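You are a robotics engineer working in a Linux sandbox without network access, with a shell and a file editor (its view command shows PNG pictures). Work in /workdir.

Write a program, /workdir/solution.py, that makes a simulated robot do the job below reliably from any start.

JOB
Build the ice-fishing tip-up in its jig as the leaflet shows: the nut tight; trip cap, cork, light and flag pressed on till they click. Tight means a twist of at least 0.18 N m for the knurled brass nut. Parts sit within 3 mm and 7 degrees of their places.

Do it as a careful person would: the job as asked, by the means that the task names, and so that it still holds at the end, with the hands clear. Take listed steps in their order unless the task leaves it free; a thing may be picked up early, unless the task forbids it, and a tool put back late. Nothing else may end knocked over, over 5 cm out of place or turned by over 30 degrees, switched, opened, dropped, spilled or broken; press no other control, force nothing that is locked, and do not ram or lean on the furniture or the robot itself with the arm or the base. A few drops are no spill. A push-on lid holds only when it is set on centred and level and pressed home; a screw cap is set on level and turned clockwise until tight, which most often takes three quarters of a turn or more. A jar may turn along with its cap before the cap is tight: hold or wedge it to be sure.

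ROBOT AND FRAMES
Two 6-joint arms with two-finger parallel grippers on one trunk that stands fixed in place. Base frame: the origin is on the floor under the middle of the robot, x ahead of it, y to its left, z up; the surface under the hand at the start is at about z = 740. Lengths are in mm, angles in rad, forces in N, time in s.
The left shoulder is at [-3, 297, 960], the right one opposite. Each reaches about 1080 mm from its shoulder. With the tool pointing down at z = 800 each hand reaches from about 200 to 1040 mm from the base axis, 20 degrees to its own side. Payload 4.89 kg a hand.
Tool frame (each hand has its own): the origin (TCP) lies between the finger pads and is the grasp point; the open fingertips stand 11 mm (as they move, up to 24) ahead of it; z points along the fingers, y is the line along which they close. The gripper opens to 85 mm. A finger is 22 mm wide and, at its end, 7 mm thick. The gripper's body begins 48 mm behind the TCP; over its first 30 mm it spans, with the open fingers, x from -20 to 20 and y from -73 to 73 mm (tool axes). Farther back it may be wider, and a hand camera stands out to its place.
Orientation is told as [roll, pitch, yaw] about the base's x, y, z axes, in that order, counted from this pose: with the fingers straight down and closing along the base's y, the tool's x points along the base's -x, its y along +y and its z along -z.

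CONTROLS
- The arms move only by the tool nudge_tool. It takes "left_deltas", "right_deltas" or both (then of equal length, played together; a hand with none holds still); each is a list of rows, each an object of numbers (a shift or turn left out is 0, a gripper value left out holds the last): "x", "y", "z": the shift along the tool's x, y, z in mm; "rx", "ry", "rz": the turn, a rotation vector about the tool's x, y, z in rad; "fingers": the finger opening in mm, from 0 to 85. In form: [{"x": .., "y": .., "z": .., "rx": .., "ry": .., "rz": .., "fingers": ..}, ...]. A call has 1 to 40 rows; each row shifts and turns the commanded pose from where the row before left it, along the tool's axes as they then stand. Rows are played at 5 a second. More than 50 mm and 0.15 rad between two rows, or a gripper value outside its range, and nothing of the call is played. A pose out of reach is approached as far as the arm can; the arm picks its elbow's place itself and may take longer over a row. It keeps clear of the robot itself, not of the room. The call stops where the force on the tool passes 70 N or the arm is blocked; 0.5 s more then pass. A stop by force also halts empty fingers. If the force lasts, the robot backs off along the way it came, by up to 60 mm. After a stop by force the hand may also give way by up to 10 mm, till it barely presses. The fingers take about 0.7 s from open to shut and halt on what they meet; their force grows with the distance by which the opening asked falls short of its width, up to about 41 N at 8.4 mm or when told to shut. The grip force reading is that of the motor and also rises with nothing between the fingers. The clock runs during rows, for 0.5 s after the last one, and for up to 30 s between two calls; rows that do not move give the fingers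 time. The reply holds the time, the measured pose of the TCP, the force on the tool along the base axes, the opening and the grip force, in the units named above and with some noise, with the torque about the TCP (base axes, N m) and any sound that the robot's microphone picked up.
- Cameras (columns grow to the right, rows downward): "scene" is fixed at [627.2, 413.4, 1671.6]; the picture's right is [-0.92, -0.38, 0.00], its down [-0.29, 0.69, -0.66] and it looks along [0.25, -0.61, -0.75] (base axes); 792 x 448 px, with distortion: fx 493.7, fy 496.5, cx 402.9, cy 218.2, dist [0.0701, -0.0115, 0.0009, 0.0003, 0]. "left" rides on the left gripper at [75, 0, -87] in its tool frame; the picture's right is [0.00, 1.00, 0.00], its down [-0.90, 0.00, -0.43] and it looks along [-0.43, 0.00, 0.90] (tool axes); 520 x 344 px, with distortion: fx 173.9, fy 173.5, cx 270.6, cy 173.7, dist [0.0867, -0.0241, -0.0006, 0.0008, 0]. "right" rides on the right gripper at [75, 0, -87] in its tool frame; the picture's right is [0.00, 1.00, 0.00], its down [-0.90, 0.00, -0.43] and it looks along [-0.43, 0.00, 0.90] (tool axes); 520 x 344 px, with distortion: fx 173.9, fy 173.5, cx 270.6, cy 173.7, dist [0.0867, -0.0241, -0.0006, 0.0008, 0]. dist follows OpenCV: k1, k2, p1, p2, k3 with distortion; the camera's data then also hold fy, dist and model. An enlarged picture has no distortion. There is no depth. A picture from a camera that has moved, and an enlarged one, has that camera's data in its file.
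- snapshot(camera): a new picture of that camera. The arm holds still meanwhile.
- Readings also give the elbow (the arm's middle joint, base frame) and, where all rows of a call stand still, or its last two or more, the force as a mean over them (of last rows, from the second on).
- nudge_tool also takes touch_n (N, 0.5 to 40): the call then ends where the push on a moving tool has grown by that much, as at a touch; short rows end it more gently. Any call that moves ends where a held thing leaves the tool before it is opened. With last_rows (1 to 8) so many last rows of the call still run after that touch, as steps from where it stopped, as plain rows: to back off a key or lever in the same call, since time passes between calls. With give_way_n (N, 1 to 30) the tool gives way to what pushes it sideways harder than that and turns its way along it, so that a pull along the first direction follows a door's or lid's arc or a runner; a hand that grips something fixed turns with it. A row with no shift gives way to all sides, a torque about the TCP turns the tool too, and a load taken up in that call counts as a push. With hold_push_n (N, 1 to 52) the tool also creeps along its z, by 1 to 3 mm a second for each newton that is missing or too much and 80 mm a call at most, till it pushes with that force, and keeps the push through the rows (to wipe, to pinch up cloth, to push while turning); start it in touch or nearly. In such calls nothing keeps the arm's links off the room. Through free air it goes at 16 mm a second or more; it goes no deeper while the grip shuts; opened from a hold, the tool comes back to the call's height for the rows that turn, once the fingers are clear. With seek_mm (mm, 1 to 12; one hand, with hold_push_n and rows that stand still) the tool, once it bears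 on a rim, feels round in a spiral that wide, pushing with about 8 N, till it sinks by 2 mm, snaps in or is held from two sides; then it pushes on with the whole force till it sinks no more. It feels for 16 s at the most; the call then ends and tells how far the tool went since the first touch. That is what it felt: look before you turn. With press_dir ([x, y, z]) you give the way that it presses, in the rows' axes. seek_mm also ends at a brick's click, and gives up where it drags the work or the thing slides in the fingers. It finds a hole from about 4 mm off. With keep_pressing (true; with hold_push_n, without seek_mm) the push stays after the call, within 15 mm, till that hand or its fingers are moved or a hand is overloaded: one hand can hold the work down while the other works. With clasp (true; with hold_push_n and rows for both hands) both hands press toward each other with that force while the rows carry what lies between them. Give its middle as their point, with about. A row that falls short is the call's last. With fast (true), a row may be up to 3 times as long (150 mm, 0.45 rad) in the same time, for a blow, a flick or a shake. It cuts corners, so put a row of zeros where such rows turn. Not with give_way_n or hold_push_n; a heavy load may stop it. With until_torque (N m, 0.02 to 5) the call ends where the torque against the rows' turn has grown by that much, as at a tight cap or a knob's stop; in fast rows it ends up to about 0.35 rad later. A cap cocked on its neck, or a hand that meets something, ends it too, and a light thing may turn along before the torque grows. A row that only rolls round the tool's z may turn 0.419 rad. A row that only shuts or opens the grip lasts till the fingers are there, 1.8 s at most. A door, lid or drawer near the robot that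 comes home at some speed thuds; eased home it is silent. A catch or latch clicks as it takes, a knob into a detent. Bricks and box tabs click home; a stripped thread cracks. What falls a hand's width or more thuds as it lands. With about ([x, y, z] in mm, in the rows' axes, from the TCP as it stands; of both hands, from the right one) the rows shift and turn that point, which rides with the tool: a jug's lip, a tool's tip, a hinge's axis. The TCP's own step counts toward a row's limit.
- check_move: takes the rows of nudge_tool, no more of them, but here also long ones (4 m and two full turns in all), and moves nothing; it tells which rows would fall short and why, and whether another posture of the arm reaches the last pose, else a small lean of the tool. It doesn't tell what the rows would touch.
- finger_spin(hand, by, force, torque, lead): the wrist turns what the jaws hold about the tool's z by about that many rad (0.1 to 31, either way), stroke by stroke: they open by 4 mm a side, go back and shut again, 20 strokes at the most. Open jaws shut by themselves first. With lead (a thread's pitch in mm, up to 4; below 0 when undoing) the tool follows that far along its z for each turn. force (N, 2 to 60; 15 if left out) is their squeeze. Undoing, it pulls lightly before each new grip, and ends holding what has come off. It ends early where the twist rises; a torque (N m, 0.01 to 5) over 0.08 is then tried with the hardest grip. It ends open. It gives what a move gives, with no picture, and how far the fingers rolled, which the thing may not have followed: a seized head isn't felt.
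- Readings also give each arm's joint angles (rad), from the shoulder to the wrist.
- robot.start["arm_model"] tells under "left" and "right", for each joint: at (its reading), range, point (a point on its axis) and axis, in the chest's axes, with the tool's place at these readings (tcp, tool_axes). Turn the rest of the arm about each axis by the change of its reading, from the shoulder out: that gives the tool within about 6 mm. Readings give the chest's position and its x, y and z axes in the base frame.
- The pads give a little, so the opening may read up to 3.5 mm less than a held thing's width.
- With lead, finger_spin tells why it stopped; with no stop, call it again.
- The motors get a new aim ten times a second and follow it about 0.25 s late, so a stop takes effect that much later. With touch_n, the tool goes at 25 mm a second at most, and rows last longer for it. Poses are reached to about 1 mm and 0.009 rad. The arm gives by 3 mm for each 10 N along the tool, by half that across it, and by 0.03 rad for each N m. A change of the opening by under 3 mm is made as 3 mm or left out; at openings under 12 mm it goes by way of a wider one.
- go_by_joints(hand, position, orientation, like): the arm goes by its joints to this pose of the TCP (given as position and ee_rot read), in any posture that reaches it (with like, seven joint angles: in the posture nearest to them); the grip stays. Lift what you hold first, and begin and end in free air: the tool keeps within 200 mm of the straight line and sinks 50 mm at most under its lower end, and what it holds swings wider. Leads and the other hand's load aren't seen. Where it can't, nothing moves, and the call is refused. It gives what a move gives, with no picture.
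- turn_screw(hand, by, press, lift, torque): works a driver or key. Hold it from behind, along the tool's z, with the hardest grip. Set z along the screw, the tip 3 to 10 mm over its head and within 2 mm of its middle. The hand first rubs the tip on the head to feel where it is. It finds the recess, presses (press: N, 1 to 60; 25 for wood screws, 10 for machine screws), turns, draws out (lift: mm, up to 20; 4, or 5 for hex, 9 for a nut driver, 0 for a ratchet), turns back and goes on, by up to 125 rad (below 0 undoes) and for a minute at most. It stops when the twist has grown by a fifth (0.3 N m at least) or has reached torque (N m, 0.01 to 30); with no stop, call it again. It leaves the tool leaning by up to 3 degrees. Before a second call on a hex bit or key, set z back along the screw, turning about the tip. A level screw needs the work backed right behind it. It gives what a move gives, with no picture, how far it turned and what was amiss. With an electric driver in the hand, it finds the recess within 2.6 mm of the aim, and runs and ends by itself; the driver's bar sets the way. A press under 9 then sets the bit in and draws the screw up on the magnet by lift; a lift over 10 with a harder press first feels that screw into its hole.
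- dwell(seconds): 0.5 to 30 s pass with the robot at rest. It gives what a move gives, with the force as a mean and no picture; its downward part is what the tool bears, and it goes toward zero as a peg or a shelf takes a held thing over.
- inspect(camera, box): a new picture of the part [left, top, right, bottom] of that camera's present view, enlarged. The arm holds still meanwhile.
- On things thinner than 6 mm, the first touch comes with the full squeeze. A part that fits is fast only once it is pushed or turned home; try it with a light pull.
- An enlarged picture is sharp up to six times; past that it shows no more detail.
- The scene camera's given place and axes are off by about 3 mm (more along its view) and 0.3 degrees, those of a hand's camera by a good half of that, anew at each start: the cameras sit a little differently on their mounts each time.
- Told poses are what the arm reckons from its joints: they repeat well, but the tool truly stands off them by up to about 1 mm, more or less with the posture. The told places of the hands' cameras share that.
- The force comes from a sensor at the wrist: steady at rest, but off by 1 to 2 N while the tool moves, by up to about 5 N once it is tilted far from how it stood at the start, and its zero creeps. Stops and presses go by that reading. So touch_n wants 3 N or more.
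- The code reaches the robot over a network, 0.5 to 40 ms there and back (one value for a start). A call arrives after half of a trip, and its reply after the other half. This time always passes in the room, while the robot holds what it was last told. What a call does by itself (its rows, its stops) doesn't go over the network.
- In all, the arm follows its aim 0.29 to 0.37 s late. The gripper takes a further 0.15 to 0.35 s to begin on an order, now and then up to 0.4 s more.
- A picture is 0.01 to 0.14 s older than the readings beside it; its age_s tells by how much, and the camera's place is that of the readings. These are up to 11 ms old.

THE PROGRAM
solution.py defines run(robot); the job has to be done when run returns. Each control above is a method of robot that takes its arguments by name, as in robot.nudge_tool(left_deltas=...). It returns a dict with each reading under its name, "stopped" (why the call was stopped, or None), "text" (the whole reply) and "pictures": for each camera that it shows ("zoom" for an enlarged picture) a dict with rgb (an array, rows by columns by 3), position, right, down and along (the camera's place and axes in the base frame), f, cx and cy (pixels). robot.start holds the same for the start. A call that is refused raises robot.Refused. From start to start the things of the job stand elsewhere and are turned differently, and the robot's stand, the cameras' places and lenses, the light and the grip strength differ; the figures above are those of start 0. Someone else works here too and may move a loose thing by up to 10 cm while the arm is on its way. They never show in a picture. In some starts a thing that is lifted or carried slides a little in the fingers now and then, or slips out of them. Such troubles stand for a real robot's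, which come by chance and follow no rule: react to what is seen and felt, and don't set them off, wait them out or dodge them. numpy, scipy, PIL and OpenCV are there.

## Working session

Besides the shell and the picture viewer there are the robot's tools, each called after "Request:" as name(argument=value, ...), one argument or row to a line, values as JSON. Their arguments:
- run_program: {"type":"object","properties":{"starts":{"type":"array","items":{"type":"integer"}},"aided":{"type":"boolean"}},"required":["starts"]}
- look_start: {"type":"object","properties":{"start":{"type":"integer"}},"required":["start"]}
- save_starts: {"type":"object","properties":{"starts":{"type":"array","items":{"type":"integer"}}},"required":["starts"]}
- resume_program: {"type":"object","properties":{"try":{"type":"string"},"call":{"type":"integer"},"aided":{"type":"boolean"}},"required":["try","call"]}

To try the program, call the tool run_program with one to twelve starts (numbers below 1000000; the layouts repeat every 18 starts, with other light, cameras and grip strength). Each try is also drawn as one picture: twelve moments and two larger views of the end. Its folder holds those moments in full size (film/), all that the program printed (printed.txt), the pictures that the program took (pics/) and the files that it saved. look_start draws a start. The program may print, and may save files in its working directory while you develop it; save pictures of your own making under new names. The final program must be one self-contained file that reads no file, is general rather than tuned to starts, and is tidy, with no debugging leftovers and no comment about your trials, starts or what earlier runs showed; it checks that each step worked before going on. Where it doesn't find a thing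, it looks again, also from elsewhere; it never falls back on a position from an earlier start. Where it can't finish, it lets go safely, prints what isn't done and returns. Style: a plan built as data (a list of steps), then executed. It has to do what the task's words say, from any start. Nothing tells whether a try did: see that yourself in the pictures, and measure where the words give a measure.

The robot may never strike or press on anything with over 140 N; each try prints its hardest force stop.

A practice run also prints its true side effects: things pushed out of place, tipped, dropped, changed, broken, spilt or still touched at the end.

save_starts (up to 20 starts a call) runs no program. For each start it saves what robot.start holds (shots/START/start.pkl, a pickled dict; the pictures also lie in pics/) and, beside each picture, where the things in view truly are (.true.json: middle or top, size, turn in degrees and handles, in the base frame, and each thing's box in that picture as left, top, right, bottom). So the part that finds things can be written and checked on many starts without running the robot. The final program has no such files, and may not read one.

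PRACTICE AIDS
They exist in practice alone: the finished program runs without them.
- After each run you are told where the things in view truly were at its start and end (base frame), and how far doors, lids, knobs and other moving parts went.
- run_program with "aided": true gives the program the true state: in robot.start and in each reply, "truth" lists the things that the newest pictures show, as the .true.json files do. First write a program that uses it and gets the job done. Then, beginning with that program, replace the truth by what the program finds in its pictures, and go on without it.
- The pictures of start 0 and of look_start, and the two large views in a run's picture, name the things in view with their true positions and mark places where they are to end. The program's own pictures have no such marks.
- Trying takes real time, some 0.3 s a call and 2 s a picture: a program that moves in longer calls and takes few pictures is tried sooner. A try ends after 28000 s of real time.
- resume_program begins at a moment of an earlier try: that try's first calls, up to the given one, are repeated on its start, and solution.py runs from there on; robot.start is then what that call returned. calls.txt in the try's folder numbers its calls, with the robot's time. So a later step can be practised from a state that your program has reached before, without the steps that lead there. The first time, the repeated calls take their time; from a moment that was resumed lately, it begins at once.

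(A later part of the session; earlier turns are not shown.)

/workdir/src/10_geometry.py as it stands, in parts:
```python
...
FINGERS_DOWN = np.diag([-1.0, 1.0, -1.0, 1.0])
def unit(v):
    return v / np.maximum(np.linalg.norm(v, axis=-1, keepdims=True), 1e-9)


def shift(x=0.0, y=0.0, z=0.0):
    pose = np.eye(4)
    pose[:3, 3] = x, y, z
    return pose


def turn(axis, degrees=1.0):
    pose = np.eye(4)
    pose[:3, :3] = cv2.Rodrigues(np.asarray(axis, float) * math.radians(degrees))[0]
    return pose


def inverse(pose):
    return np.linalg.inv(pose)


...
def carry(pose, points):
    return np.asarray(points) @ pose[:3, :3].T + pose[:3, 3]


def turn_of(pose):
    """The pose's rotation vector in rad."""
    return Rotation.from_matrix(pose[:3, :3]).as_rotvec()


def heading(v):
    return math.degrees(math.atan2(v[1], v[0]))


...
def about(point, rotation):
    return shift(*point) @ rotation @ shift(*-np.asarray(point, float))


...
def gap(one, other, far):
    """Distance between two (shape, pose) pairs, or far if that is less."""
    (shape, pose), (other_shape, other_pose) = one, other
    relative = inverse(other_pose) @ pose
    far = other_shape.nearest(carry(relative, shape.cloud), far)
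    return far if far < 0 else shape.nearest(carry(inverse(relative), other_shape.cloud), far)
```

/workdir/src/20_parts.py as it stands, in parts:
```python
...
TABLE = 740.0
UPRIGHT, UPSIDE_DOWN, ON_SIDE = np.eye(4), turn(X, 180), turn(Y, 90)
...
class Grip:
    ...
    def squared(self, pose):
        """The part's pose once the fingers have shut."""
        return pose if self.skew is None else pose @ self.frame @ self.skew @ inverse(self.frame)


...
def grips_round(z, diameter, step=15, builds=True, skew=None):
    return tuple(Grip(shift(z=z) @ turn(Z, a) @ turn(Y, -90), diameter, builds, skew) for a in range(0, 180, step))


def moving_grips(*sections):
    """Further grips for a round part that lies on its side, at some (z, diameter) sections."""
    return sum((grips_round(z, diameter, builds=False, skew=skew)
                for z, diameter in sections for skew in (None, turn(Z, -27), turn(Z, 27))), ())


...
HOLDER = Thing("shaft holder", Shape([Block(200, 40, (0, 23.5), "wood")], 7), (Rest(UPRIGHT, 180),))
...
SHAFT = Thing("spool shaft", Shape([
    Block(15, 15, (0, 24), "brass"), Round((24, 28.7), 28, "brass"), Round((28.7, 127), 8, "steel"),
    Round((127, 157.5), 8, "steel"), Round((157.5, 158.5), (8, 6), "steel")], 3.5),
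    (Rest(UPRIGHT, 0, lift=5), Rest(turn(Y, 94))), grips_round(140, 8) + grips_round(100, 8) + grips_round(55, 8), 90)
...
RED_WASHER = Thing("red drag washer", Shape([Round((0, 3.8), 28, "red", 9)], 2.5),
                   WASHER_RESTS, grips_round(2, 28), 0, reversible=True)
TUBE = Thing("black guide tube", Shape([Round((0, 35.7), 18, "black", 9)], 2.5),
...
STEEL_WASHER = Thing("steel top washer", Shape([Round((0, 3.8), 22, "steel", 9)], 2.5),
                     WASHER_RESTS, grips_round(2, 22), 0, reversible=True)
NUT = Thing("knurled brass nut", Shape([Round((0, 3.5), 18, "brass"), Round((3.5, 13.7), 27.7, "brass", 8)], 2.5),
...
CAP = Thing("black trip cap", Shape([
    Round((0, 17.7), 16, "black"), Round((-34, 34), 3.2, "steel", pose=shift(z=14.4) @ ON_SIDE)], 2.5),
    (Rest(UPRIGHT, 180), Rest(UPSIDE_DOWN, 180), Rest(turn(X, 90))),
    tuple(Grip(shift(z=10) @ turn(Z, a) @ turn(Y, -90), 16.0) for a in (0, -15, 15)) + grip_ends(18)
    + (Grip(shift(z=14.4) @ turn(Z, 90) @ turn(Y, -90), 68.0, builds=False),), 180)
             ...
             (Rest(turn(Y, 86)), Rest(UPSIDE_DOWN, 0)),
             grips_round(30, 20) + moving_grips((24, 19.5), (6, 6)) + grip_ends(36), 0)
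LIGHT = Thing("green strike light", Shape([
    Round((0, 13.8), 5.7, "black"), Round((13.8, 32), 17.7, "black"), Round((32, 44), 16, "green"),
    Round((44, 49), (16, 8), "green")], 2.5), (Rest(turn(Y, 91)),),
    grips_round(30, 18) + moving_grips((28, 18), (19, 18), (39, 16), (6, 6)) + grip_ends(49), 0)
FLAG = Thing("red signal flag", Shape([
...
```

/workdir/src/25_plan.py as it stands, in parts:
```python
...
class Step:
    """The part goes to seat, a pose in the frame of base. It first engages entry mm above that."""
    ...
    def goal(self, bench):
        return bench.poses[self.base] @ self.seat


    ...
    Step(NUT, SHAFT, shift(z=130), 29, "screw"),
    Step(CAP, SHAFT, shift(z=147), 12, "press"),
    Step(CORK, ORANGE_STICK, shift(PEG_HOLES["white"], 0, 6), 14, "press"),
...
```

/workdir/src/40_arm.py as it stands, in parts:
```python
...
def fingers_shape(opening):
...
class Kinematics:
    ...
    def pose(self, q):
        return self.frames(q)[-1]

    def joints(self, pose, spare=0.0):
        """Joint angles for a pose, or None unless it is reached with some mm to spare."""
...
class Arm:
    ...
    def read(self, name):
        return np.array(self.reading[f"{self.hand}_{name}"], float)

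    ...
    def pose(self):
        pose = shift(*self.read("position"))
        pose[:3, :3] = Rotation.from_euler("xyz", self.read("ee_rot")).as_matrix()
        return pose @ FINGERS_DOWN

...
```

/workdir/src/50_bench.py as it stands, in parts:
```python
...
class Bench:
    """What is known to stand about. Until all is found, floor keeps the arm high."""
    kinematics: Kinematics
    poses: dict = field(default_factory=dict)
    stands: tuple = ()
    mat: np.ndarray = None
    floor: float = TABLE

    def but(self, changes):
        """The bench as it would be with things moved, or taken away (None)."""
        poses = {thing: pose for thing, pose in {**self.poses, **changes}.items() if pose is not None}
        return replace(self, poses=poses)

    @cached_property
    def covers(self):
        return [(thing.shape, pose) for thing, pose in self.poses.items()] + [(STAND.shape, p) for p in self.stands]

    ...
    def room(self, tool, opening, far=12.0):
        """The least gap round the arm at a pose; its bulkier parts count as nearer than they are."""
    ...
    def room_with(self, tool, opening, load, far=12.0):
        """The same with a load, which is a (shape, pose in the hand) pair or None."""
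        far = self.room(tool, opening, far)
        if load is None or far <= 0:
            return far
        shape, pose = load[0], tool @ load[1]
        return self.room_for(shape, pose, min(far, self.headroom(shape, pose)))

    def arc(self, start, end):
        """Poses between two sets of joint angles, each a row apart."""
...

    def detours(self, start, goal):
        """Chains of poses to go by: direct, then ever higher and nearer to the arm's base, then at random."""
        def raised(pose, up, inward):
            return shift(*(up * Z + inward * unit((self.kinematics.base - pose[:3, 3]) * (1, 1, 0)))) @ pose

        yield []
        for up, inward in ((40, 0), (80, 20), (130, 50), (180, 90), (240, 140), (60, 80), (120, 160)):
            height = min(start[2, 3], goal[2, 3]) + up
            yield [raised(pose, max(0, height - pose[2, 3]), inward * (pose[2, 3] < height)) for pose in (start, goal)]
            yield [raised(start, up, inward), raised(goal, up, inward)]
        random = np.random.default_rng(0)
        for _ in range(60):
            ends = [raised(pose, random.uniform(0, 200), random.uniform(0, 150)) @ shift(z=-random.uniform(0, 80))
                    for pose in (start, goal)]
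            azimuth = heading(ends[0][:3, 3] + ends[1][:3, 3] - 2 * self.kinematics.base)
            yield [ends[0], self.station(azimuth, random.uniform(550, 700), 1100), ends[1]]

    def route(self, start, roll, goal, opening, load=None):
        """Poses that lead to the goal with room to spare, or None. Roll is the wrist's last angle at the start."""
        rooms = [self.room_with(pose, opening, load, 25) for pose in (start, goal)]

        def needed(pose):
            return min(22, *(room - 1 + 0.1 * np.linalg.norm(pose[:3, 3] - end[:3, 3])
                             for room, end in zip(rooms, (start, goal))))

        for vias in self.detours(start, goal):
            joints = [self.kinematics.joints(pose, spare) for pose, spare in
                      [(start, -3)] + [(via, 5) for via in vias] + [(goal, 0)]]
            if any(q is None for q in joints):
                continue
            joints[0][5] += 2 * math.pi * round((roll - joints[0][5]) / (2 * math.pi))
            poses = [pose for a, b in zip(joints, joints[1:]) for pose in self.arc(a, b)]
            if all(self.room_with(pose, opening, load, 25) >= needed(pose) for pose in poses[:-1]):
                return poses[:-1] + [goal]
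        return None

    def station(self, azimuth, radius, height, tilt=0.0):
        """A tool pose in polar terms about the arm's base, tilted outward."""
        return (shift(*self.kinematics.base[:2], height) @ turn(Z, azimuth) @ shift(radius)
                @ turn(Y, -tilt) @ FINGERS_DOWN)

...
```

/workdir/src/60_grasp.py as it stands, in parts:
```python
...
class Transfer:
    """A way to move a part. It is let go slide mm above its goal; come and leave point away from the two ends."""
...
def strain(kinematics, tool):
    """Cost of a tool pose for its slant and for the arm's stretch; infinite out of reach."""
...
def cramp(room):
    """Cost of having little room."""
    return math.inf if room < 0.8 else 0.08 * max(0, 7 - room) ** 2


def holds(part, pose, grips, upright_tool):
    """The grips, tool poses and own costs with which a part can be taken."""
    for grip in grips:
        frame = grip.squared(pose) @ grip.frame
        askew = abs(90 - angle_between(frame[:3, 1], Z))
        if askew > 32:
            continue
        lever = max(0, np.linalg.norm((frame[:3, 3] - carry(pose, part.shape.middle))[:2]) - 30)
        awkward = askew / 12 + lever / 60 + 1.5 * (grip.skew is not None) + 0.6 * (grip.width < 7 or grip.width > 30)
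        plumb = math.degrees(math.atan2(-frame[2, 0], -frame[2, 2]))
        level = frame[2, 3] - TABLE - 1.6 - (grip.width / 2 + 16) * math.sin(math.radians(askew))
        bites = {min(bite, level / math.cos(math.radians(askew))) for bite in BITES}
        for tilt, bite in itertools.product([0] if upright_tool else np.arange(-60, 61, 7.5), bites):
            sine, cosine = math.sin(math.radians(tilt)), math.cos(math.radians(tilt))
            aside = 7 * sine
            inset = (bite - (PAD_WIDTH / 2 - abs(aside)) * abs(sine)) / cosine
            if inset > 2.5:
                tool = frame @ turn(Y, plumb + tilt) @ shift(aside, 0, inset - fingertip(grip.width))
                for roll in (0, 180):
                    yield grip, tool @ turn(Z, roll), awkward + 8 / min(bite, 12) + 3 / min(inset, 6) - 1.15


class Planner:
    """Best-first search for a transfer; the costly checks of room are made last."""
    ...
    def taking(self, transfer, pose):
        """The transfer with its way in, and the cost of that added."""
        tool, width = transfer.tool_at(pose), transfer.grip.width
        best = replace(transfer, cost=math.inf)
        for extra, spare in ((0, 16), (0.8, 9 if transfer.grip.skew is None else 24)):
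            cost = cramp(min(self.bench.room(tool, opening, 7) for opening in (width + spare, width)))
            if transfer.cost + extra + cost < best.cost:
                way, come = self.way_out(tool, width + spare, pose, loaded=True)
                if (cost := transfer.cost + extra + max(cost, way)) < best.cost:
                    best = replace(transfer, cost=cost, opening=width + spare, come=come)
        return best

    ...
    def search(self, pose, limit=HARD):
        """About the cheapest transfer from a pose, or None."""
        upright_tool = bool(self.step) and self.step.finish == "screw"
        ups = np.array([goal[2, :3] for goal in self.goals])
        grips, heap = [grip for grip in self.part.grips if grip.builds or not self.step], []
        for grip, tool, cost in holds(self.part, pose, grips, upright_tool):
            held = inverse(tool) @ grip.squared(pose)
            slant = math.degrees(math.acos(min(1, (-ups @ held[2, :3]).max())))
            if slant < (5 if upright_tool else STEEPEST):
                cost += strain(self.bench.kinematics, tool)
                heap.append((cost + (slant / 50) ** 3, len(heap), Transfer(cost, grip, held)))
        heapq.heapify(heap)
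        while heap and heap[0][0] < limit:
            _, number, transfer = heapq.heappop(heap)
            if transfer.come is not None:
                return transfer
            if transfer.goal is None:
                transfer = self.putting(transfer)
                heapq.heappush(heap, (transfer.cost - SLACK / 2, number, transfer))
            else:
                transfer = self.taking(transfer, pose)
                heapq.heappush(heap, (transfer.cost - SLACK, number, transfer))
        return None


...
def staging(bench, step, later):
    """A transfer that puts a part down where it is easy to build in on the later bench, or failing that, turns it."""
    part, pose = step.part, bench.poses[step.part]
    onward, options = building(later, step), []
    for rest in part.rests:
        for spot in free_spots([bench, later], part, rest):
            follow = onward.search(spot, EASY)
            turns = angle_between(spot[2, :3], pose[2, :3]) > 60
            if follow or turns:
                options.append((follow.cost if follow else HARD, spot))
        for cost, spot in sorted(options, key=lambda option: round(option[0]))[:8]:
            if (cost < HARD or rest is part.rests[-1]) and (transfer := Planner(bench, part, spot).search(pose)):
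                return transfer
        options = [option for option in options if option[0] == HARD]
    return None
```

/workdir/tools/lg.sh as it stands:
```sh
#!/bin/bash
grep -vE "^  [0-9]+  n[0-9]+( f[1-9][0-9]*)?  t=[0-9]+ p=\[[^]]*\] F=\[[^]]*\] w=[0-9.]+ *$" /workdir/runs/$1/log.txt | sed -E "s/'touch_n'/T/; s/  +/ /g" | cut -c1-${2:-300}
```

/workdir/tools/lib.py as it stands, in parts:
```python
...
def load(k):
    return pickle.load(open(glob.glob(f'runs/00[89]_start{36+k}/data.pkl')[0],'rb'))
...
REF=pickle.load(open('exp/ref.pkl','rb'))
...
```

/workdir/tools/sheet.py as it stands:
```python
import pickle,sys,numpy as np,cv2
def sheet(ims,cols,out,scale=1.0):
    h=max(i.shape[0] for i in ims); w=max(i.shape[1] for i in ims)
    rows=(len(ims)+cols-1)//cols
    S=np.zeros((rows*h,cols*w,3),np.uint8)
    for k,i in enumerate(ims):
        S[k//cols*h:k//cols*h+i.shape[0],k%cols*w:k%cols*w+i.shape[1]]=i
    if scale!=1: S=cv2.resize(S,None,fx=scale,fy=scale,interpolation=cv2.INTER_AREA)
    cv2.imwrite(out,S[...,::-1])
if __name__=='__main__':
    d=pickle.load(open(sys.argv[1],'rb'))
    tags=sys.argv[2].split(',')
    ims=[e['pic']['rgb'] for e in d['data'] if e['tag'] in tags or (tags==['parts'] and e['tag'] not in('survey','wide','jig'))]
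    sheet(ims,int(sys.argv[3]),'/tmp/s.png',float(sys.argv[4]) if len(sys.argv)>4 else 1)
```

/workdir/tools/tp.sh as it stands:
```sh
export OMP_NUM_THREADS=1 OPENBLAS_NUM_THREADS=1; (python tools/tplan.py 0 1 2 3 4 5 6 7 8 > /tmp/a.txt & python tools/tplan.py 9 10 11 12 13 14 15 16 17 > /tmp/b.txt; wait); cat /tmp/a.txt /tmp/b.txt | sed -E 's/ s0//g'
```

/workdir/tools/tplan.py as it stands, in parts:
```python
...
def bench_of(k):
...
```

```bash
cd /workdir && ls runs pics start0/pics; ls runs/011* | head -80; cat tools/map.py; python tools/map.py 1 7 12
```

```text
pics:
a.png
all0.png
all1.png
all2.png
b.png
c.png
d.png
g
leaf.png
leaf_full.png

runs:
002_start0
003_start16
004_start0
005_start7
007_start18
008_start36
008_start37
008_start38
008_start39
008_start40
008_start41
008_start42
008_start43
008_start44
009_start45
009_start46
009_start47
009_start48
009_start49
009_start50
009_start51
009_start52
009_start53
010_start36
010_start37
010_start38
010_start39
010_start42
010_start43
010_start46
010_start47
010_start48
010_start50
011_start0
012_start0
013_start0

start0/pics:
000_left.json
000_left.png
000_right.json
000_right.png
000_scene.json
000_scene.png
calls.txt
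film
film.png
fit001.jpg
fit001.pkl
fit002.jpg
fit002.pkl
fit003.jpg
fit003.pkl
fit004.jpg
fit004.pkl
fit005.jpg
fit005.pkl
fit006.jpg
fit006.pkl
fit007.jpg
fit007.pkl
fit008.jpg
fit008.pkl
fit009.jpg
fit009.pkl
fit010.jpg
fit010.pkl
fit011.jpg
fit011.pkl
fit012.jpg
fit012.pkl
fit013.jpg
fit013.pkl
fit014.jpg
fit014.pkl
fit015.jpg
fit015.pkl
fit016.jpg
fit016.pkl
fit017.jpg
fit017.pkl
fit018.jpg
fit018.pkl
fit019.jpg
fit019.pkl
fit020.jpg
fit020.pkl
fit021.jpg
fit021.pkl
fit022.jpg
fit022.pkl
fit023.jpg
fit023.pkl
fit024.jpg
fit024.pkl
fit025.jpg
fit025.pkl
log.txt
pics
printed.txt
solution.py
state_0.pkl
state_1.pkl
state_2.pkl
state_3.pkl
state_4.pkl
_a=__import__('sys').argv[1:]; __import__('sys').argv[1:]=[]
__name__='x'; exec(open('/workdir/tools/tplan.py').read())
COL=dict(black=(0,0,0),brass=(200,160,0),green=(0,220,0),orange=(255,120,30),pale=(230,210,150),paper=(235,235,235),red=(230,0,0),steel=(150,160,180),umber=(90,60,30),white=(255,255,255),wood=(160,80,30))
def topmap(B,sc=.62,title=''):
    im=np.full((int(1150*sc),int(900*sc),3),90,np.uint8)
    px=lambda p:np.int32(np.column_stack([(p[:,0]-380)*sc,(330-p[:,1])*sc]))
    cv2.fillConvexPoly(im,px(B.mat),(110,150,125))
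    for S,P in sorted(B.covers,key=lambda c:-c[0].radius):
        for s in S.solids:
            o=px(outline_of(carry(P@s.pose,s.hull()))); cv2.fillConvexPoly(im,o,COL.get(s.colour,(60,100,60))); cv2.polylines(im,[o],True,(60,60,60))
    for r in (800,920,1000): cv2.circle(im,tuple(px(B.kinematics.base[None])[0].tolist()),int(r*sc),(0,0,255))
    cv2.putText(im,title,(8,30),0,1,(255,255,0),2); return im
if _a:
    ims=[topmap(bench_of(int(k)),title=k) for k in _a]
    cv2.imwrite('/tmp/v.png',np.vstack([np.hstack(ims[i:i+3]) for i in range(0,len(ims),3)])[:,:,::-1])
```

View /workdir/start0/pics/000_scene.png

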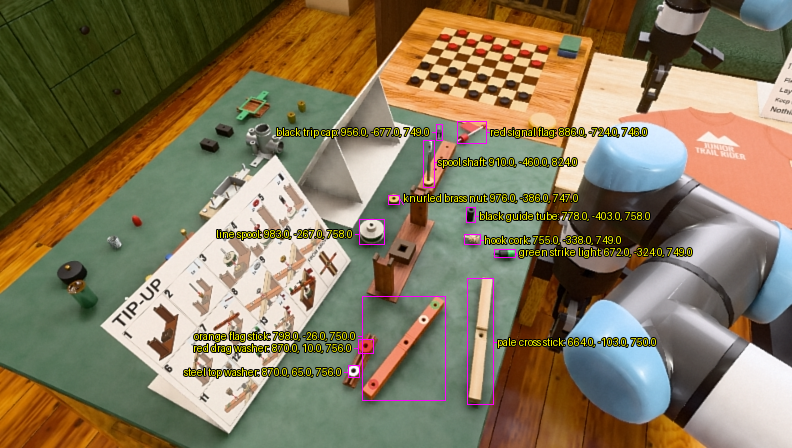

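View /tmp/v.png

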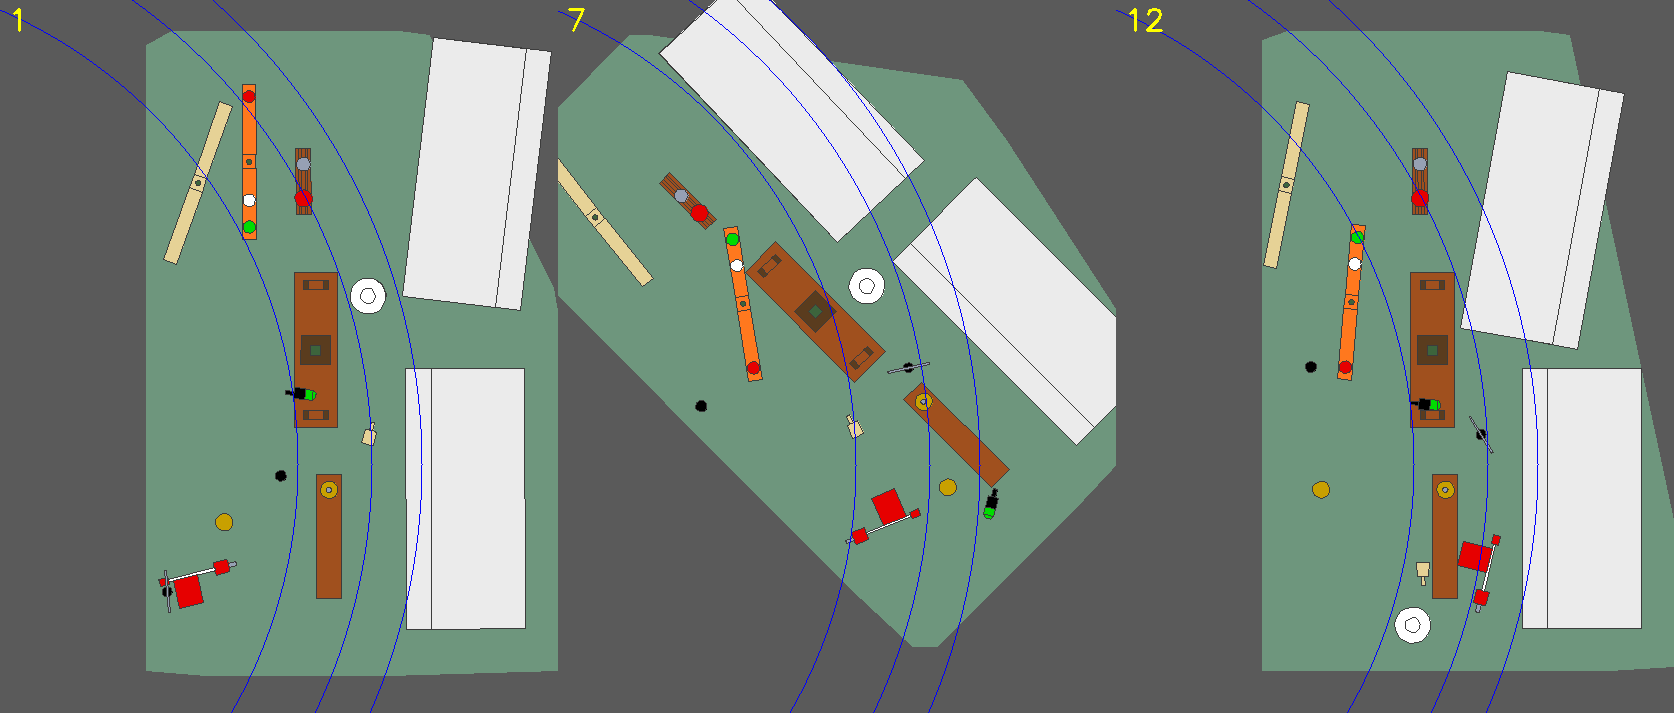

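```bash
cd /workdir && cat > /tmp/a.py <<'E'
exec(open('/workdir/tools/lib.py').read())
import json
for k in range(18):
    R=REF[k]['poses']; T={t['name']:t for f in glob.glob(f'shots/{k}/pics/*.true.json') for t in (lambda j:j if isinstance(j,list) else j.get('things',[]))(json.load(open(f)))}
    s=T.get('spool shaft')
    print(k,'holder %.1f jig %.1f'%(heading(R['shaft holder'][:3,0]),heading(R['jig'][:3,0])),{a:b for a,b in s.items() if a not in('name','box')} if s else None)
E
python /tmp/a.py; bash tools/lg.sh 013_start0 220 | grep -n -A14 "> insert" | tail -50
```

```text
0 holder 90.1 jig -0.0 {'centre': [910.0, -460.0, 824.0], 'size': [28.0, 28.0, 159.0], 'yaw': -90.0, 'tilt': 0, 'foot_top_z': [745.0, 904.0]}
1 holder 90.1 jig -0.0 {'centre': [910.0, -460.0, 824.0], 'size': [28.0, 28.0, 159.0], 'yaw': -90.0, 'tilt': 0, 'foot_top_z': [745.0, 904.0]}
2 holder 90.0 jig -0.1 {'centre': [910.0, -460.0, 824.0], 'size': [28.0, 28.0, 159.0], 'yaw': -90.0, 'tilt': 0, 'foot_top_z': [745.0, 904.0]}
3 holder 90.1 jig 0.2 {'centre': [910.0, -460.0, 824.0], 'size': [28.0, 28.0, 159.0], 'yaw': -90.0, 'tilt': 0, 'foot_top_z': [745.0, 904.0]}
4 holder 90.1 jig 0.1 {'centre': [910.0, -510.0, 824.0], 'size': [28.0, 28.0, 159.0], 'yaw': -90.0, 'tilt': 0, 'foot_top_z': [745.0, 904.0]}
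5 holder 90.2 jig 0.2 {'centre': [910.0, -460.0, 824.0], 'size': [28.0, 28.0, 159.0], 'yaw': -90.0, 'tilt': 0, 'foot_top_z': [745.0, 904.0]}
6 holder 90.1 jig 0.1 {'centre': [910.0, -460.0, 824.0], 'size': [28.0, 28.0, 159.0], 'yaw': -90.0, 'tilt': 0, 'foot_top_z': [745.0, 904.0]}
7 holder 135.1 jig 45.1 {'centre': [969.0, -318.0, 824.0], 'size': [28.0, 28.0, 159.0], 'yaw': -45.0, 'tilt': 0, 'foot_top_z': [745.0, 904.0]}
8 holder 90.1 jig 0.0 {'centre': [910.0, -460.0, 824.0], 'size': [28.0, 28.0, 159.0], 'yaw': -90.0, 'tilt': 0, 'foot_top_z': [745.0, 904.0]}
9 holder 90.0 jig -0.0 {'centre': [910.0, -460.0, 824.0], 'size': [28.0, 28.0, 159.0], 'yaw': -90.0, 'tilt': 0, 'foot_top_z': [745.0, 904.0]}
10 holder 90.2 jig 0.1 {'centre': [910.0, -460.0, 824.0], 'size': [28.0, 28.0, 159.0], 'yaw': -90.0, 'tilt': 0, 'foot_top_z': [745.0, 904.0]}
11 holder 90.1 jig 0.1 {'centre': [910.0, -560.0, 824.0], 'size': [28.0, 28.0, 159.0], 'yaw': -90.0, 'tilt': 0, 'foot_top_z': [745.0, 904.0]}
12 holder 90.0 jig -0.0 {'centre': [910.0, -460.0, 824.0], 'size': [28.0, 28.0, 159.0], 'yaw': -90.0, 'tilt': 0, 'foot_top_z': [745.0, 904.0]}
13 holder 90.1 jig 0.0 {'centre': [910.0, -460.0, 824.0], 'size': [28.0, 28.0, 159.0], 'yaw': -90.0, 'tilt': 0, 'foot_top_z': [745.0, 904.0]}
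14 holder 90.2 jig 0.2 {'centre': [910.0, -560.0, 824.0], 'size': [28.0, 28.0, 159.0], 'yaw': -90.0, 'tilt': 0, 'foot_top_z': [745.0, 904.0]}
15 holder 89.9 jig -0.2 {'centre': [910.0, -460.0, 824.0], 'size': [28.0, 28.0, 159.0], 'yaw': -90.0, 'tilt': 0, 'foot_top_z': [745.0, 904.0]}
16 holder 90.1 jig -0.0 {'centre': [910.0, -510.0, 824.0], 'size': [28.0, 28.0, 159.0], 'yaw': -90.0, 'tilt': 0, 'foot_top_z': [745.0, 904.0]}
17 holder 89.7 jig -0.4 {'centre': [910.0, -510.0, 824.0], 'size': [28.0, 28.0, 159.0], 'yaw': -90.0, 'tilt': 0, 'foot_top_z': [745.0, 904.0]}
24:> insert [108s]
25-FIT 9 check_hold knurled brass nut moved [-0.31 -0. 0.29] [ 0.01 1.13 -0. ] col -0.22 edge 0.92 at [ 890.02 -234.03 915.08] truth-err [ 0.04 0.97 -2.07]
26- 315 n13 {T: 5.0} t=616 p=[888.4, -234.9, 922.8] F=[-0.5, -0.1, 0.2] w=27.6 
27- lower (21,) from [-0.38 -0.05 33.26] lean [0.12 0.07 0.03] height 22.0
28- 316 n22 {T: 4} t=621 p=[888.7, -234.8, 907.1] F=[0.2, -0.4, 0.9] w=27.6 stopped in row 20 (right hand): the force on the tool changed by as much as was asked; the commanded pose now lies on the row's line, as far along 
29- lower (0, 4, 1.0) from [-0.28 -0.05 21.96] lean [0.12 0.07 0.03] height 6.3
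30- 317 finger_spin n0 {'by': 20, 'force': 20, 'torque': 0.3, 'lead': 1.25} t=689 p=[888.4, -234.4, 904.9] F=[-0.2, 0.0, 0.7] w=41.5 fingers rolled: 18.5 strokes: 7
31-FIT 10 check_hold knurled brass nut moved [1.41 0.44 1.21] [ 0.02 -0.93 -0. ] col 0.35 edge 0.94 at [ 889.23 -234.76 877.08] truth-err [-0.79 0.25 -1.07]
32- 319 finger_spin n0 {'by': 20, 'force': 20, 'torque': 0.3, 'lead': 1.25} t=754 p=[888.4, -233.5, 902.9] F=[-0.6, -0.6, 0.4] w=41.5 fingers rolled: 15.708 strokes: 6
33-FIT 11 check_hold knurled brass nut moved [0.1 0.37 0.74] [ 0.02 0.06 -0. ] col 0.14 edge 0.89 at [ 889.46 -234.16 874.35] truth-err [-0.54 0.86 -0.8 ]
34- 321 finger_spin n0 {'by': 20, 'force': 20, 'torque': 0.3, 'lead': 1.25} t=790 p=[888.0, -233.9, 903.0] F=[0.0, 0.0, -0.1] w=41.5 fingers rolled: 3.613 strokes: 4 stopped: the twist at the wrist rose to the torque asked 
35-FIT 12 check_hold knurled brass nut moved [-2.3 -0.38 1.27] [-0.02 -0.77 -0. ] col 0.27 edge 0.77 at [ 890.77 -233.48 873.21] truth-err [ 0.48 1.54 -1.94]
36- 324 n5 {T: 10.0} t=794 p=[887.8, -234.0, 962.5] F=[-0.4, -0.1, 0.1] w=38.4 
37-> verify [249s]
38-FIT 13 verify knurled brass nut moved [-0.3 0.13 0.52] [-0.1 -0.07 0. ] col -0.17 edge 0.89 at [ 889.4 -234.2 875.45] truth-err [-0.66 0.8 0.31]
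--
49:> insert [267s]
50-FIT 19 check_hold black trip cap moved [-0.56 -0.03 0.88] [0. 0.22 0.01] col 0.12 edge 0.80 at [ 889.57 -232.7 913.57] truth-err [ 0.69 1.34 -2.58]
51- 348 n13 {T: 5.0} t=844 p=[887.0, -235.3, 925.0] F=[0.2, -0.4, 0.9] w=15.6 
52- lower (4,) from [-0.03 -0.45 16.47] lean [0.05 0. 0.13] height 4.2
53- 349 n17 {T: 32} t=848 p=[887.9, -234.6, 921.8] F=[-1.6, -0.5, 22.7] w=15.6 heard: snap
54- lower (-12, 32, 1.0) from [ 0.47 -0.35 4.17] lean [0.05 0. 0.13] height 1.0
55- 352 n5 {T: 10.0} t=854 p=[887.3, -235.1, 972.2] F=[-0.5, -0.2, 0.3] w=25.9 
56-> verify [285s]
57-FIT 20 verify black trip cap moved [ 0.04 -0.14 0.68] [-0.1 -0.08 0.69] col 0.49 edge 0.83 at [ 889.8 -234.07 892.61] truth-err [-0.18 0.97 -2.54]
58-FIT 21 verify spool shaft moved [0. 0. 0.] [ 0. -0. 0.] col 0.00 edge 0.00 at [ 889.15 -234.22 744.93] truth-err [-0.61 0.95 0.18]
59-STATE 9 call 357
60-> locate hook cork [288s]
61-FIT 22 confirm hook cork moved [-0.11 0.06 -1.18] [-0. -0.03 -0.14] col 0.44 edge 0.87 at [ 772.71 -337.19 746.95] truth-err [-0.14 0.9 -0.77]
62-> take hook cork cost 4.2 w20 z [ 0.71 -0. -0.71] -> [-0. 0.67 -0.75] x [-0. 0.75 0.67] slide 0.0 goal [ 952.08 -233.56 856.86] [292s]
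63-FIT 23 take hook cork moved [-0. -0.04 -0.53] [ 0. -0. 0.03] col 0.46 edge 0.88 at [ 772.71 -337.22 746.99] truth-err [-0.15 0.86 -0.74]
--
68:> insert [298s]
69-FIT 26 check_hold hook cork moved [ 0.17 0. -0.19] [ 0. -0.13 0. ] col -0.22 edge 0.96 at [ 950.97 -234.59 883.55] truth-err [0.04 0.57 1.44]
70- 375 n12 {T: 5.0} t=890 p=[951.6, -249.9, 904.5] F=[0.0, -0.2, 0.7] w=20.4 
71- lower (6,) from [ 0.05 0.01 17.64] lean [-0.38 0.21 0.15] height 7.0
72- 376 n20 {T: 32} t=895 p=[951.6, -249.8, 885.9] F=[-0.8, 0.0, 0.3] w=20.4 
73- lower (-12, 32, 1.0) from [-0.55 -0.49 7.04] lean [-0.38 0.21 0.15] height -11.6
74- 378 n1 f30 t=897 p=[951.6, -250.3, 889.3] F=[-0.2, -0.1, 0.3] w=29.5 heard: thud
75- 379 n6 {T: 10.0} t=900 p=[952.4, -289.7, 933.9] F=[-0.9, 0.0, -0.5] w=29.5 
76-> verify [310s]
77-FIT 27 verify hook cork moved [-0.44 0.43 0.63] [-0.07 -0.09 -0. ] col -0.64 edge 0.15 at [ 951.67 -233.16 857.49] truth-err [ -5.36 -52.38 126.39]
78-STATE 10 call 384
79-> locate green strike light [313s]
80-FIT 28 confirm green strike light moved [-1.02 -0.19 -2.45] [-0.02 0.05 -0.51] col 0.53 edge 0.80 at [ 692.79 -312.93 748.14] truth-err [-1.29 0.44 -1.15]
81-> take green strike light cost 0.7 w18 z [ 0. -0. -1.] -> [ 0. -0. -1.] x [-0.26 0.97 -0. ] slide 0.0 goal [ 697.46 -334.45 749.31] [318s]
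82-FIT 29 take green strike light moved [ 0.01 -0.02 -0.51] [-0.02 0.05 -0.05] col 0.57 edge 0.80 at [ 692.81 -312.97 748.15] truth-err [-1.27 0.42 -1.11]
```

```bash
cd /workdir && grep -E "^  (348|349|350|351|352|316) " runs/013_start0/log.txt | cut -c1-420; cat runs/013_start0/printed.txt | tail -5 | cut -c1-600
```

```text
  316  n22 {'touch_n': 4} t=621 p=[888.7, -234.8, 907.1] F=[0.2, -0.4, 0.9] w=27.6 stopped in row 20 (right hand): the force on the tool changed by as much as was asked; the commanded pose now lies on the row's line, as far along as the tool got
  348  n13 {'touch_n': 5.0} t=844 p=[887.0, -235.3, 925.0] F=[0.2, -0.4, 0.9] w=15.6 
  349  n17 {'touch_n': 32} t=848 p=[887.9, -234.6, 921.8] F=[-1.6, -0.5, 22.7] w=15.6 heard: snap
  350  n1  t=849 p=[887.5, -234.8, 921.8] F=[-0.5, -0.3, 18.0] w=15.6 
  351  n1 f26  t=851 p=[887.8, -234.8, 921.3] F=[-0.1, -0.1, 0.6] w=25.9 
  352  n5 {'touch_n': 10.0} t=854 p=[887.3, -235.1, 972.2] F=[-0.5, -0.2, 0.3] w=25.9 
trouble green strike light there is no free way for the arm
trouble green strike light there is no free way for the arm
```

```bash
cd /workdir && python - <<'E'
import re
def sub(f,a,b,n=1):
    s=open(f).read(); assert a in s,(f,a); open(f,'w').write(s.replace(a,b,n))
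# plan
sub('src/25_plan.py','Step(CAP, SHAFT, shift(z=147), 12, "press")','Step(CAP, SHAFT, shift(z=149.5), 9, "press")')
# parts
sub('src/20_parts.py','WASHER_RESTS, grips_round(2, 28)','WASHER_RESTS, grips_round(3.8, 28)')
sub('src/20_parts.py','WASHER_RESTS, grips_round(2, 22)','WASHER_RESTS, grips_round(3.8, 22)')
sub('src/20_parts.py','moving_grips((28, 18), (19, 18), (39, 16), (6, 6))','moving_grips((28, 18), (19, 18), (39, 16), (6, 6), (1, 6))')
sub('src/20_parts.py','moving_grips((24, 19.5), (6, 6))','moving_grips((24, 19.5), (6, 6), (1, 6))')
sub('src/60_grasp.py','TABLE - 1.6 -','TABLE - 1.0 -')
sub('src/60_grasp.py','if inset > 2.5:','if inset > 2.2:')
# bench: detours in joint space
s=open('src/50_bench.py').read()
a=s.index('    def detours(self'); b=s.index('    def station(self')
s=s[:a]+'''    def detours(self, start, goal):
        """Chains of joint angles to go by: direct, ever higher and nearer to the base, then by way of a station."""
        kinematics, random = self.kinematics, np.random.default_rng(0)

        def raised(pose, up, inward, back=0.0):
            way = up * Z + inward * unit((kinematics.base - pose[:3, 3]) * (1, 1, 0))
            return kinematics.joints(shift(*way) @ pose @ shift(z=-back), spare=5)

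        yield []
        for up, inward in ((40, 0), (80, 20), (130, 50), (180, 90), (240, 140), (60, 80), (120, 160)):
            height = min(start[2, 3], goal[2, 3]) + up
            yield [raised(pose, max(0, height - pose[2, 3]), inward * (pose[2, 3] < height)) for pose in (start, goal)]
            yield [raised(start, up, inward), raised(goal, up, inward)]
        azimuth = heading(start[:3, 3] + goal[:3, 3] - 2 * kinematics.base)
        for _ in range(80):
            first, last = (raised(pose, *random.uniform(0, (200, 150, 80))) for pose in (start, goal))
            middle = kinematics.joints(self.station(azimuth, *random.uniform((550, 950), (750, 1150))))
            if first is not None and last is not None:
                yield [first, np.r_[middle[:5], first[5]], np.r_[middle[:5], last[5]], last]

    def route(self, start, roll, goal, opening, load=None):
        """Poses that lead to the goal with room to spare, or None. Roll is the wrist's last angle at the start."""
        rooms = [self.room_with(pose, opening, load, 25) for pose in (start, goal)]
        first, last = self.kinematics.joints(start, spare=-3), self.kinematics.joints(goal)
        if first is None or last is None:
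            return None
        first[5] += 2 * math.pi * round((roll - first[5]) / (2 * math.pi))

        def is_free(pose):
            needed = (room - 1 + 0.1 * np.linalg.norm((pose - end)[:3, 3]) for room, end in zip(rooms, (start, goal)))
            return self.room_with(pose, opening, load, 25) >= min(22, *needed)

        for vias in self.detours(start, goal):
            if all(via is not None for via in vias):
                chain = [first, *vias, last]
                poses = [pose for a, b in zip(chain, chain[1:]) for pose in self.arc(a, b)][:-1]
                if all(map(is_free, poses)):
                    return poses + [goal]
        return None

'''+s[b:]
s=s.replace('''    """What is known to stand about. Until all is found, floor keeps the arm high."""''','''    """What is known to stand about, and tool poses at which a grasp has failed.

    Until all is found, floor keeps the arm high.
    """''').replace('''    floor: float = TABLE
''','''    floor: float = TABLE
    failures: tuple = ()
''',1)
open('src/50_bench.py','w').write(s)
sub('src/60_grasp.py','''                cost += strain(self.bench.kinematics, tool)
''','''                cost += strain(self.bench.kinematics, tool)
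                cost += 1.5 * sum(np.allclose(tool[:3, :3], failed[:3, :3], atol=0.3)
                                  and np.allclose(tool, failed, atol=12) for failed in self.bench.failures)
''')
sub('src/60_grasp.py','''    for rest in part.rests:
        for spot''','''    rests = [rest for rest in part.rests if not rest.lift]
    for rest in rests:
        for spot''')
sub('src/60_grasp.py','rest is part.rests[-1]','rest is rests[-1]')
E
cat > /tmp/a.py <<'E'
__name__='x'; exec(open('/workdir/tools/tplan.py').read())
for k in (12,7):
    B=bench_of(k); P=B.poses[LIGHT]; print(k,P[:3,3],P[:3,2])
    pl=Planner(B,LIGHT,P); out=[]; t0=time.time(); n=0
    for grip,tool,cost in holds(LIGHT,P,LIGHT.grips,False):
        c=cost+strain(B.kinematics,tool)
        if c<20:
            n+=1
            tr=Transfer(c,grip,inverse(tool)@grip.squared(P))
            r=min(pl.bench.room(tool,o,7) for o in (grip.width+9,grip.width))
            t=pl.taking(tr,P) if r>0.8 else replace(tr,cost=np.inf)
            out.append((t.cost,c,r,grip.width,grip.frame[2,3],grip.skew is not None,tool[:3,2],gap((fingers_shape(round(grip.width+5)),UPRIGHT),(LIGHT.shape,tr.held),1)))
    out.sort(key=lambda o:(o[0],o[1])); print(n,time.time()-t0)
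    for o in out[:14]: print('%.1f %.1f room %.1f w%.0f z%.0f skew %d'%o[:6],o[6],'selfgap %.1f'%o[7])
E
python /tmp/a.py
```

```text
12 [ 854.9  -319.76  754.06] [ 1.   -0.09 -0.01]
2819 6.028045892715454
3.8 1.3 room 1.4 w6 z1 skew 0 [ 0.38 -0.03 -0.92] selfgap -1.6
4.2 1.4 room 1.1 w6 z1 skew 0 [ 0.5  -0.04 -0.87] selfgap -1.9
4.3 3.6 room 4.1 w6 z1 skew 1 [ 0.22 -0.14 -0.97] selfgap -0.4
4.4 2.2 room 2.2 w6 z1 skew 0 [ 0.38 -0.03 -0.92] selfgap -0.7
4.4 3.8 room 4.1 w6 z1 skew 1 [ 0.32 -0.21 -0.92] selfgap -0.8
4.5 1.9 room 1.3 w6 z1 skew 0 [ 0.7  -0.06 -0.71] selfgap 0.0
4.5 1.6 room 1.0 w6 z1 skew 0 [ 0.61 -0.05 -0.79] selfgap -0.6
4.6 2.3 room 1.6 w6 z1 skew 0 [ 0.79 -0.07 -0.61] selfgap 0.8
4.6 1.9 room 1.1 w6 z1 skew 0 [ 0.26 -0.02 -0.97] selfgap -0.4
4.7 4.0 room 4.1 w6 z1 skew 1 [ 0.32 -0.21 -0.92] selfgap -0.8
4.8 2.8 room 2.1 w6 z1 skew 1 [ 0.32 -0.21 -0.92] selfgap -1.6
4.9 3.0 room 2.1 w6 z1 skew 1 [ 0.42 -0.27 -0.87] selfgap -1.9
5.0 3.0 room 2.1 w6 z1 skew 1 [ 0.32 -0.21 -0.92] selfgap -1.6
5.1 2.8 room 1.3 w6 z6 skew 1 [ 0.32 -0.21 -0.92] selfgap -3.3
7 [1085.95 -458.85  750.16] [-0.26 -0.97 -0.04]
6 0.08538055419921875
inf 2.7 room -1.0 w49 z24 skew 0 [ 0.6  -0.12 -0.79] selfgap 1.0
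inf 2.7 room -1.0 w49 z24 skew 0 [ 0.69 -0.15 -0.71] selfgap 1.0
inf 2.8 room -1.0 w49 z24 skew 0 [ 0.49 -0.09 -0.87] selfgap 1.0
inf 3.0 room -1.0 w49 z24 skew 0 [ 0.77 -0.18 -0.61] selfgap 1.0
inf 3.4 room -1.0 w49 z24 skew 0 [ 0.84 -0.2  -0.5 ] selfgap 1.0
inf 4.1 room -1.0 w49 z24 skew 0 [ 0.84 -0.2  -0.5 ] selfgap 1.0
```

```bash
cd /workdir && sed -i 's/(1, 6))/(-1, 6))/' src/20_parts.py && cat > /tmp/a.py <<'E'
__name__='x'; exec(open('/workdir/tools/tplan.py').read())
B=bench_of(7); K=B.kinematics; P=B.poses[LIGHT]; c=carry(P,Z*30); print(c,K.base,K.tool,K.wrist,K.aside,K.upper,K.fore,K.limits)
for tilt in (20,30,40,50,60,70):
    row=''
    for az in range(-90,91,10):
        T=shift(*c)@turn(Z,az)@turn(Y,-tilt)@FINGERS_DOWN@shift(z=-18)
        row+=' %3d'%az if K.joints(T,6) is not None else ('   o' if K.joints(T,-3) is not None else '   .')
    print(tilt,row)
print(gap((LIGHT.shape,P),(HOLDER.shape,B.poses[HOLDER]),50), heading(P[:3,2]))
E
python /tmp/a.py
```

```text
[1078.21 -487.8   748.83] [  60.  -420.1  960.1] 242.02053999999995 99.98854000000006 133.98271 424.95697119786314 392.0322678518496 [[-2.97  2.97]
 [-1.66  1.95]
 [ 0.03  2.86]
 [-1.15  4.76]
 [-2.97  2.97]
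 [-3.05  3.05]]
20    .   .   .   .   .   .   .   .   .   .   .   .   .   .   .   .   .   .   .
30    .   .   .   .   .   .   o -20 -10   0  10  20   o   .   .   .   .   .   .
40    .   .   .   .   . -40 -30 -20 -10   0  10  20  30  40   .   .   .   .   .
50    .   .   .   .   o -40 -30 -20 -10   0  10  20  30  40   .   .   .   .   .
60    .   .   .   .   . -40 -30 -20 -10   0  10  20  30  40   o   .   .   .   .
70    .   .   .   .   .   o -30 -20 -10   0  10  20  30   o   .   .   .   .   .
4.45143739948449 -104.96567839209283
```

```bash
cd /workdir && python - <<'E'
def sub(f,a,b,n=1):
    s=open(f).read(); assert a in s,(f,a); open(f,'w').write(s.replace(a,b,n))
sub('src/20_parts.py','''    return sum((grips_round(z, diameter, builds=False, skew=skew)
                for z, diameter in sections for skew in (None, turn(Z, -27), turn(Z, 27))), ())''','''    skews = [None] + [turn(Z, angle) for angle in (-40, -25, 25, 40)]
    return sum((grips_round(z, diameter, builds=False, skew=skew) for z, diameter in sections for skew in skews), ())''')
sub('src/60_grasp.py','''        for extra, spare in ((0, 16), (0.8, 9 if transfer.grip.skew is None else 24)):
            cost = cramp(min(self.bench.room(tool, opening, 7) for opening in (width + spare, width)))
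''','''        for extra, spare in zip((0, 0.8), (16, 9) if transfer.grip.skew is None else (30, 18)):
            room = 2 * gap((fingers_shape(round(width + spare)), tool), (self.part.shape, pose), 3.5)
            for opening in (width + spare, width):
                room = self.bench.room(tool, opening, room) if room > 0 else room
            cost = cramp(room)
''')
sub('src/60_grasp.py','''        awkward = askew / 12 + lever / 60 + 1.5 * (grip.skew is not None) + 0.6 * (grip.width < 7 or grip.width > 30)
''','''        awkward = askew / 12 + lever / 60 + 0.6 * (grip.width < 7 or grip.width > 30)
        awkward += 0 if grip.skew is None else 0.6 + 2 * np.linalg.norm(turn_of(grip.skew))
''')
E
bash tools/tp.sh
```

```text
0 16s nut 0.5 t8/8 w28 (0s) | ligh 0.6 t0/1 w18 (1s)
1 23s EARLY spoo 1.6 t15/15 w24 | EARLY ligh 1.7 t15/15 w6 | cap 0.7 t0/0 w68 (3s)
2 19s EARLY cork 1.3 t23/22 w20 | stic 3.2 t0/0 w22 (1s)
3 18s ligh 1.2 t0/1 w6 (2s)
4 32s nut 0.5 t15/15 w28 (0s) | cap 0.6 t0/0 w68 (4s) | ligh 7.1 t52/54 w18 (9s)
5 15s nut 0.4 t15/15 w28 (0s) | ligh 1.2 t1/1 w49 (2s)
6 18s EARLY stic 1.1 t23/23 w22 | EARLY cork 1.6 t15/11 w20 | nut 0.8 t23/23 w28 (0s) | ligh 0.6 t0/1 w18 (1s)
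7 35s EARLY spoo 0.6 t0/0 w58 | EARLY stic 0.4 t0/0 w22 | nut 0.6 t15/15 w28 (0s) | cap 1.6 t15/15 w68 (3s) | ligh 4.7 t38/36 w16 (2s) | flag 0.8 t2/5 w21 (2s)
8 17s EARLY cap 0.5 t15/15 w16 | flag 1.0 t15/15 w21 (2s)
9 16s cork 1.4 t23/21 w20 (1s)
10 24s EARLY cork 4.2 t15/2 w20 | ligh 0.6 t0/1 w18 (1s) | flag 0.9 t15/15 w21 (2s)
11 20s EARLY flag 1.9 t9/12 w21 | stic 2.1 t30/30 w22 (1s)
12 38s EARLY ligh 4.4 t45/45 w6 | cork 2.5 t3/4 w36 (3s) | flag 3.1 t9/15 w21 (2s)
13 21s EARLY flag 1.3 t30/28 w21 | ligh 1.5 t8/7 w16 (2s)
14 28s EARLY cork 4.6 t15/2 w20 | EARLY flag 1.0 t1/10 w21 | stic 4.1 t23/23 w22 (1s) | nut 0.5 t15/15 w28 (0s) | ligh 2.4 t7/9 w16 (2s)
15 22s EARLY spoo 1.0 t15/15 w58 | nut 1.3 t23/23 w28 (0s) | ligh 1.0 t8/7 w16 (1s) | flag 3.6 t8/8 w21 (4s)
16 21s EARLY stic 0.5 t0/0 w22 | EARLY flag 1.6 t23/25 w21 | cork 0.6 t8/6 w20 (1s) | ligh 0.6 t8/8 w18 (1s)
17 18s nut 0.4 t15/15 w28 (0s) | cork 4.2 t22/21 w20 (5s) | ligh 0.5 t8/5 w18 (1s)
```

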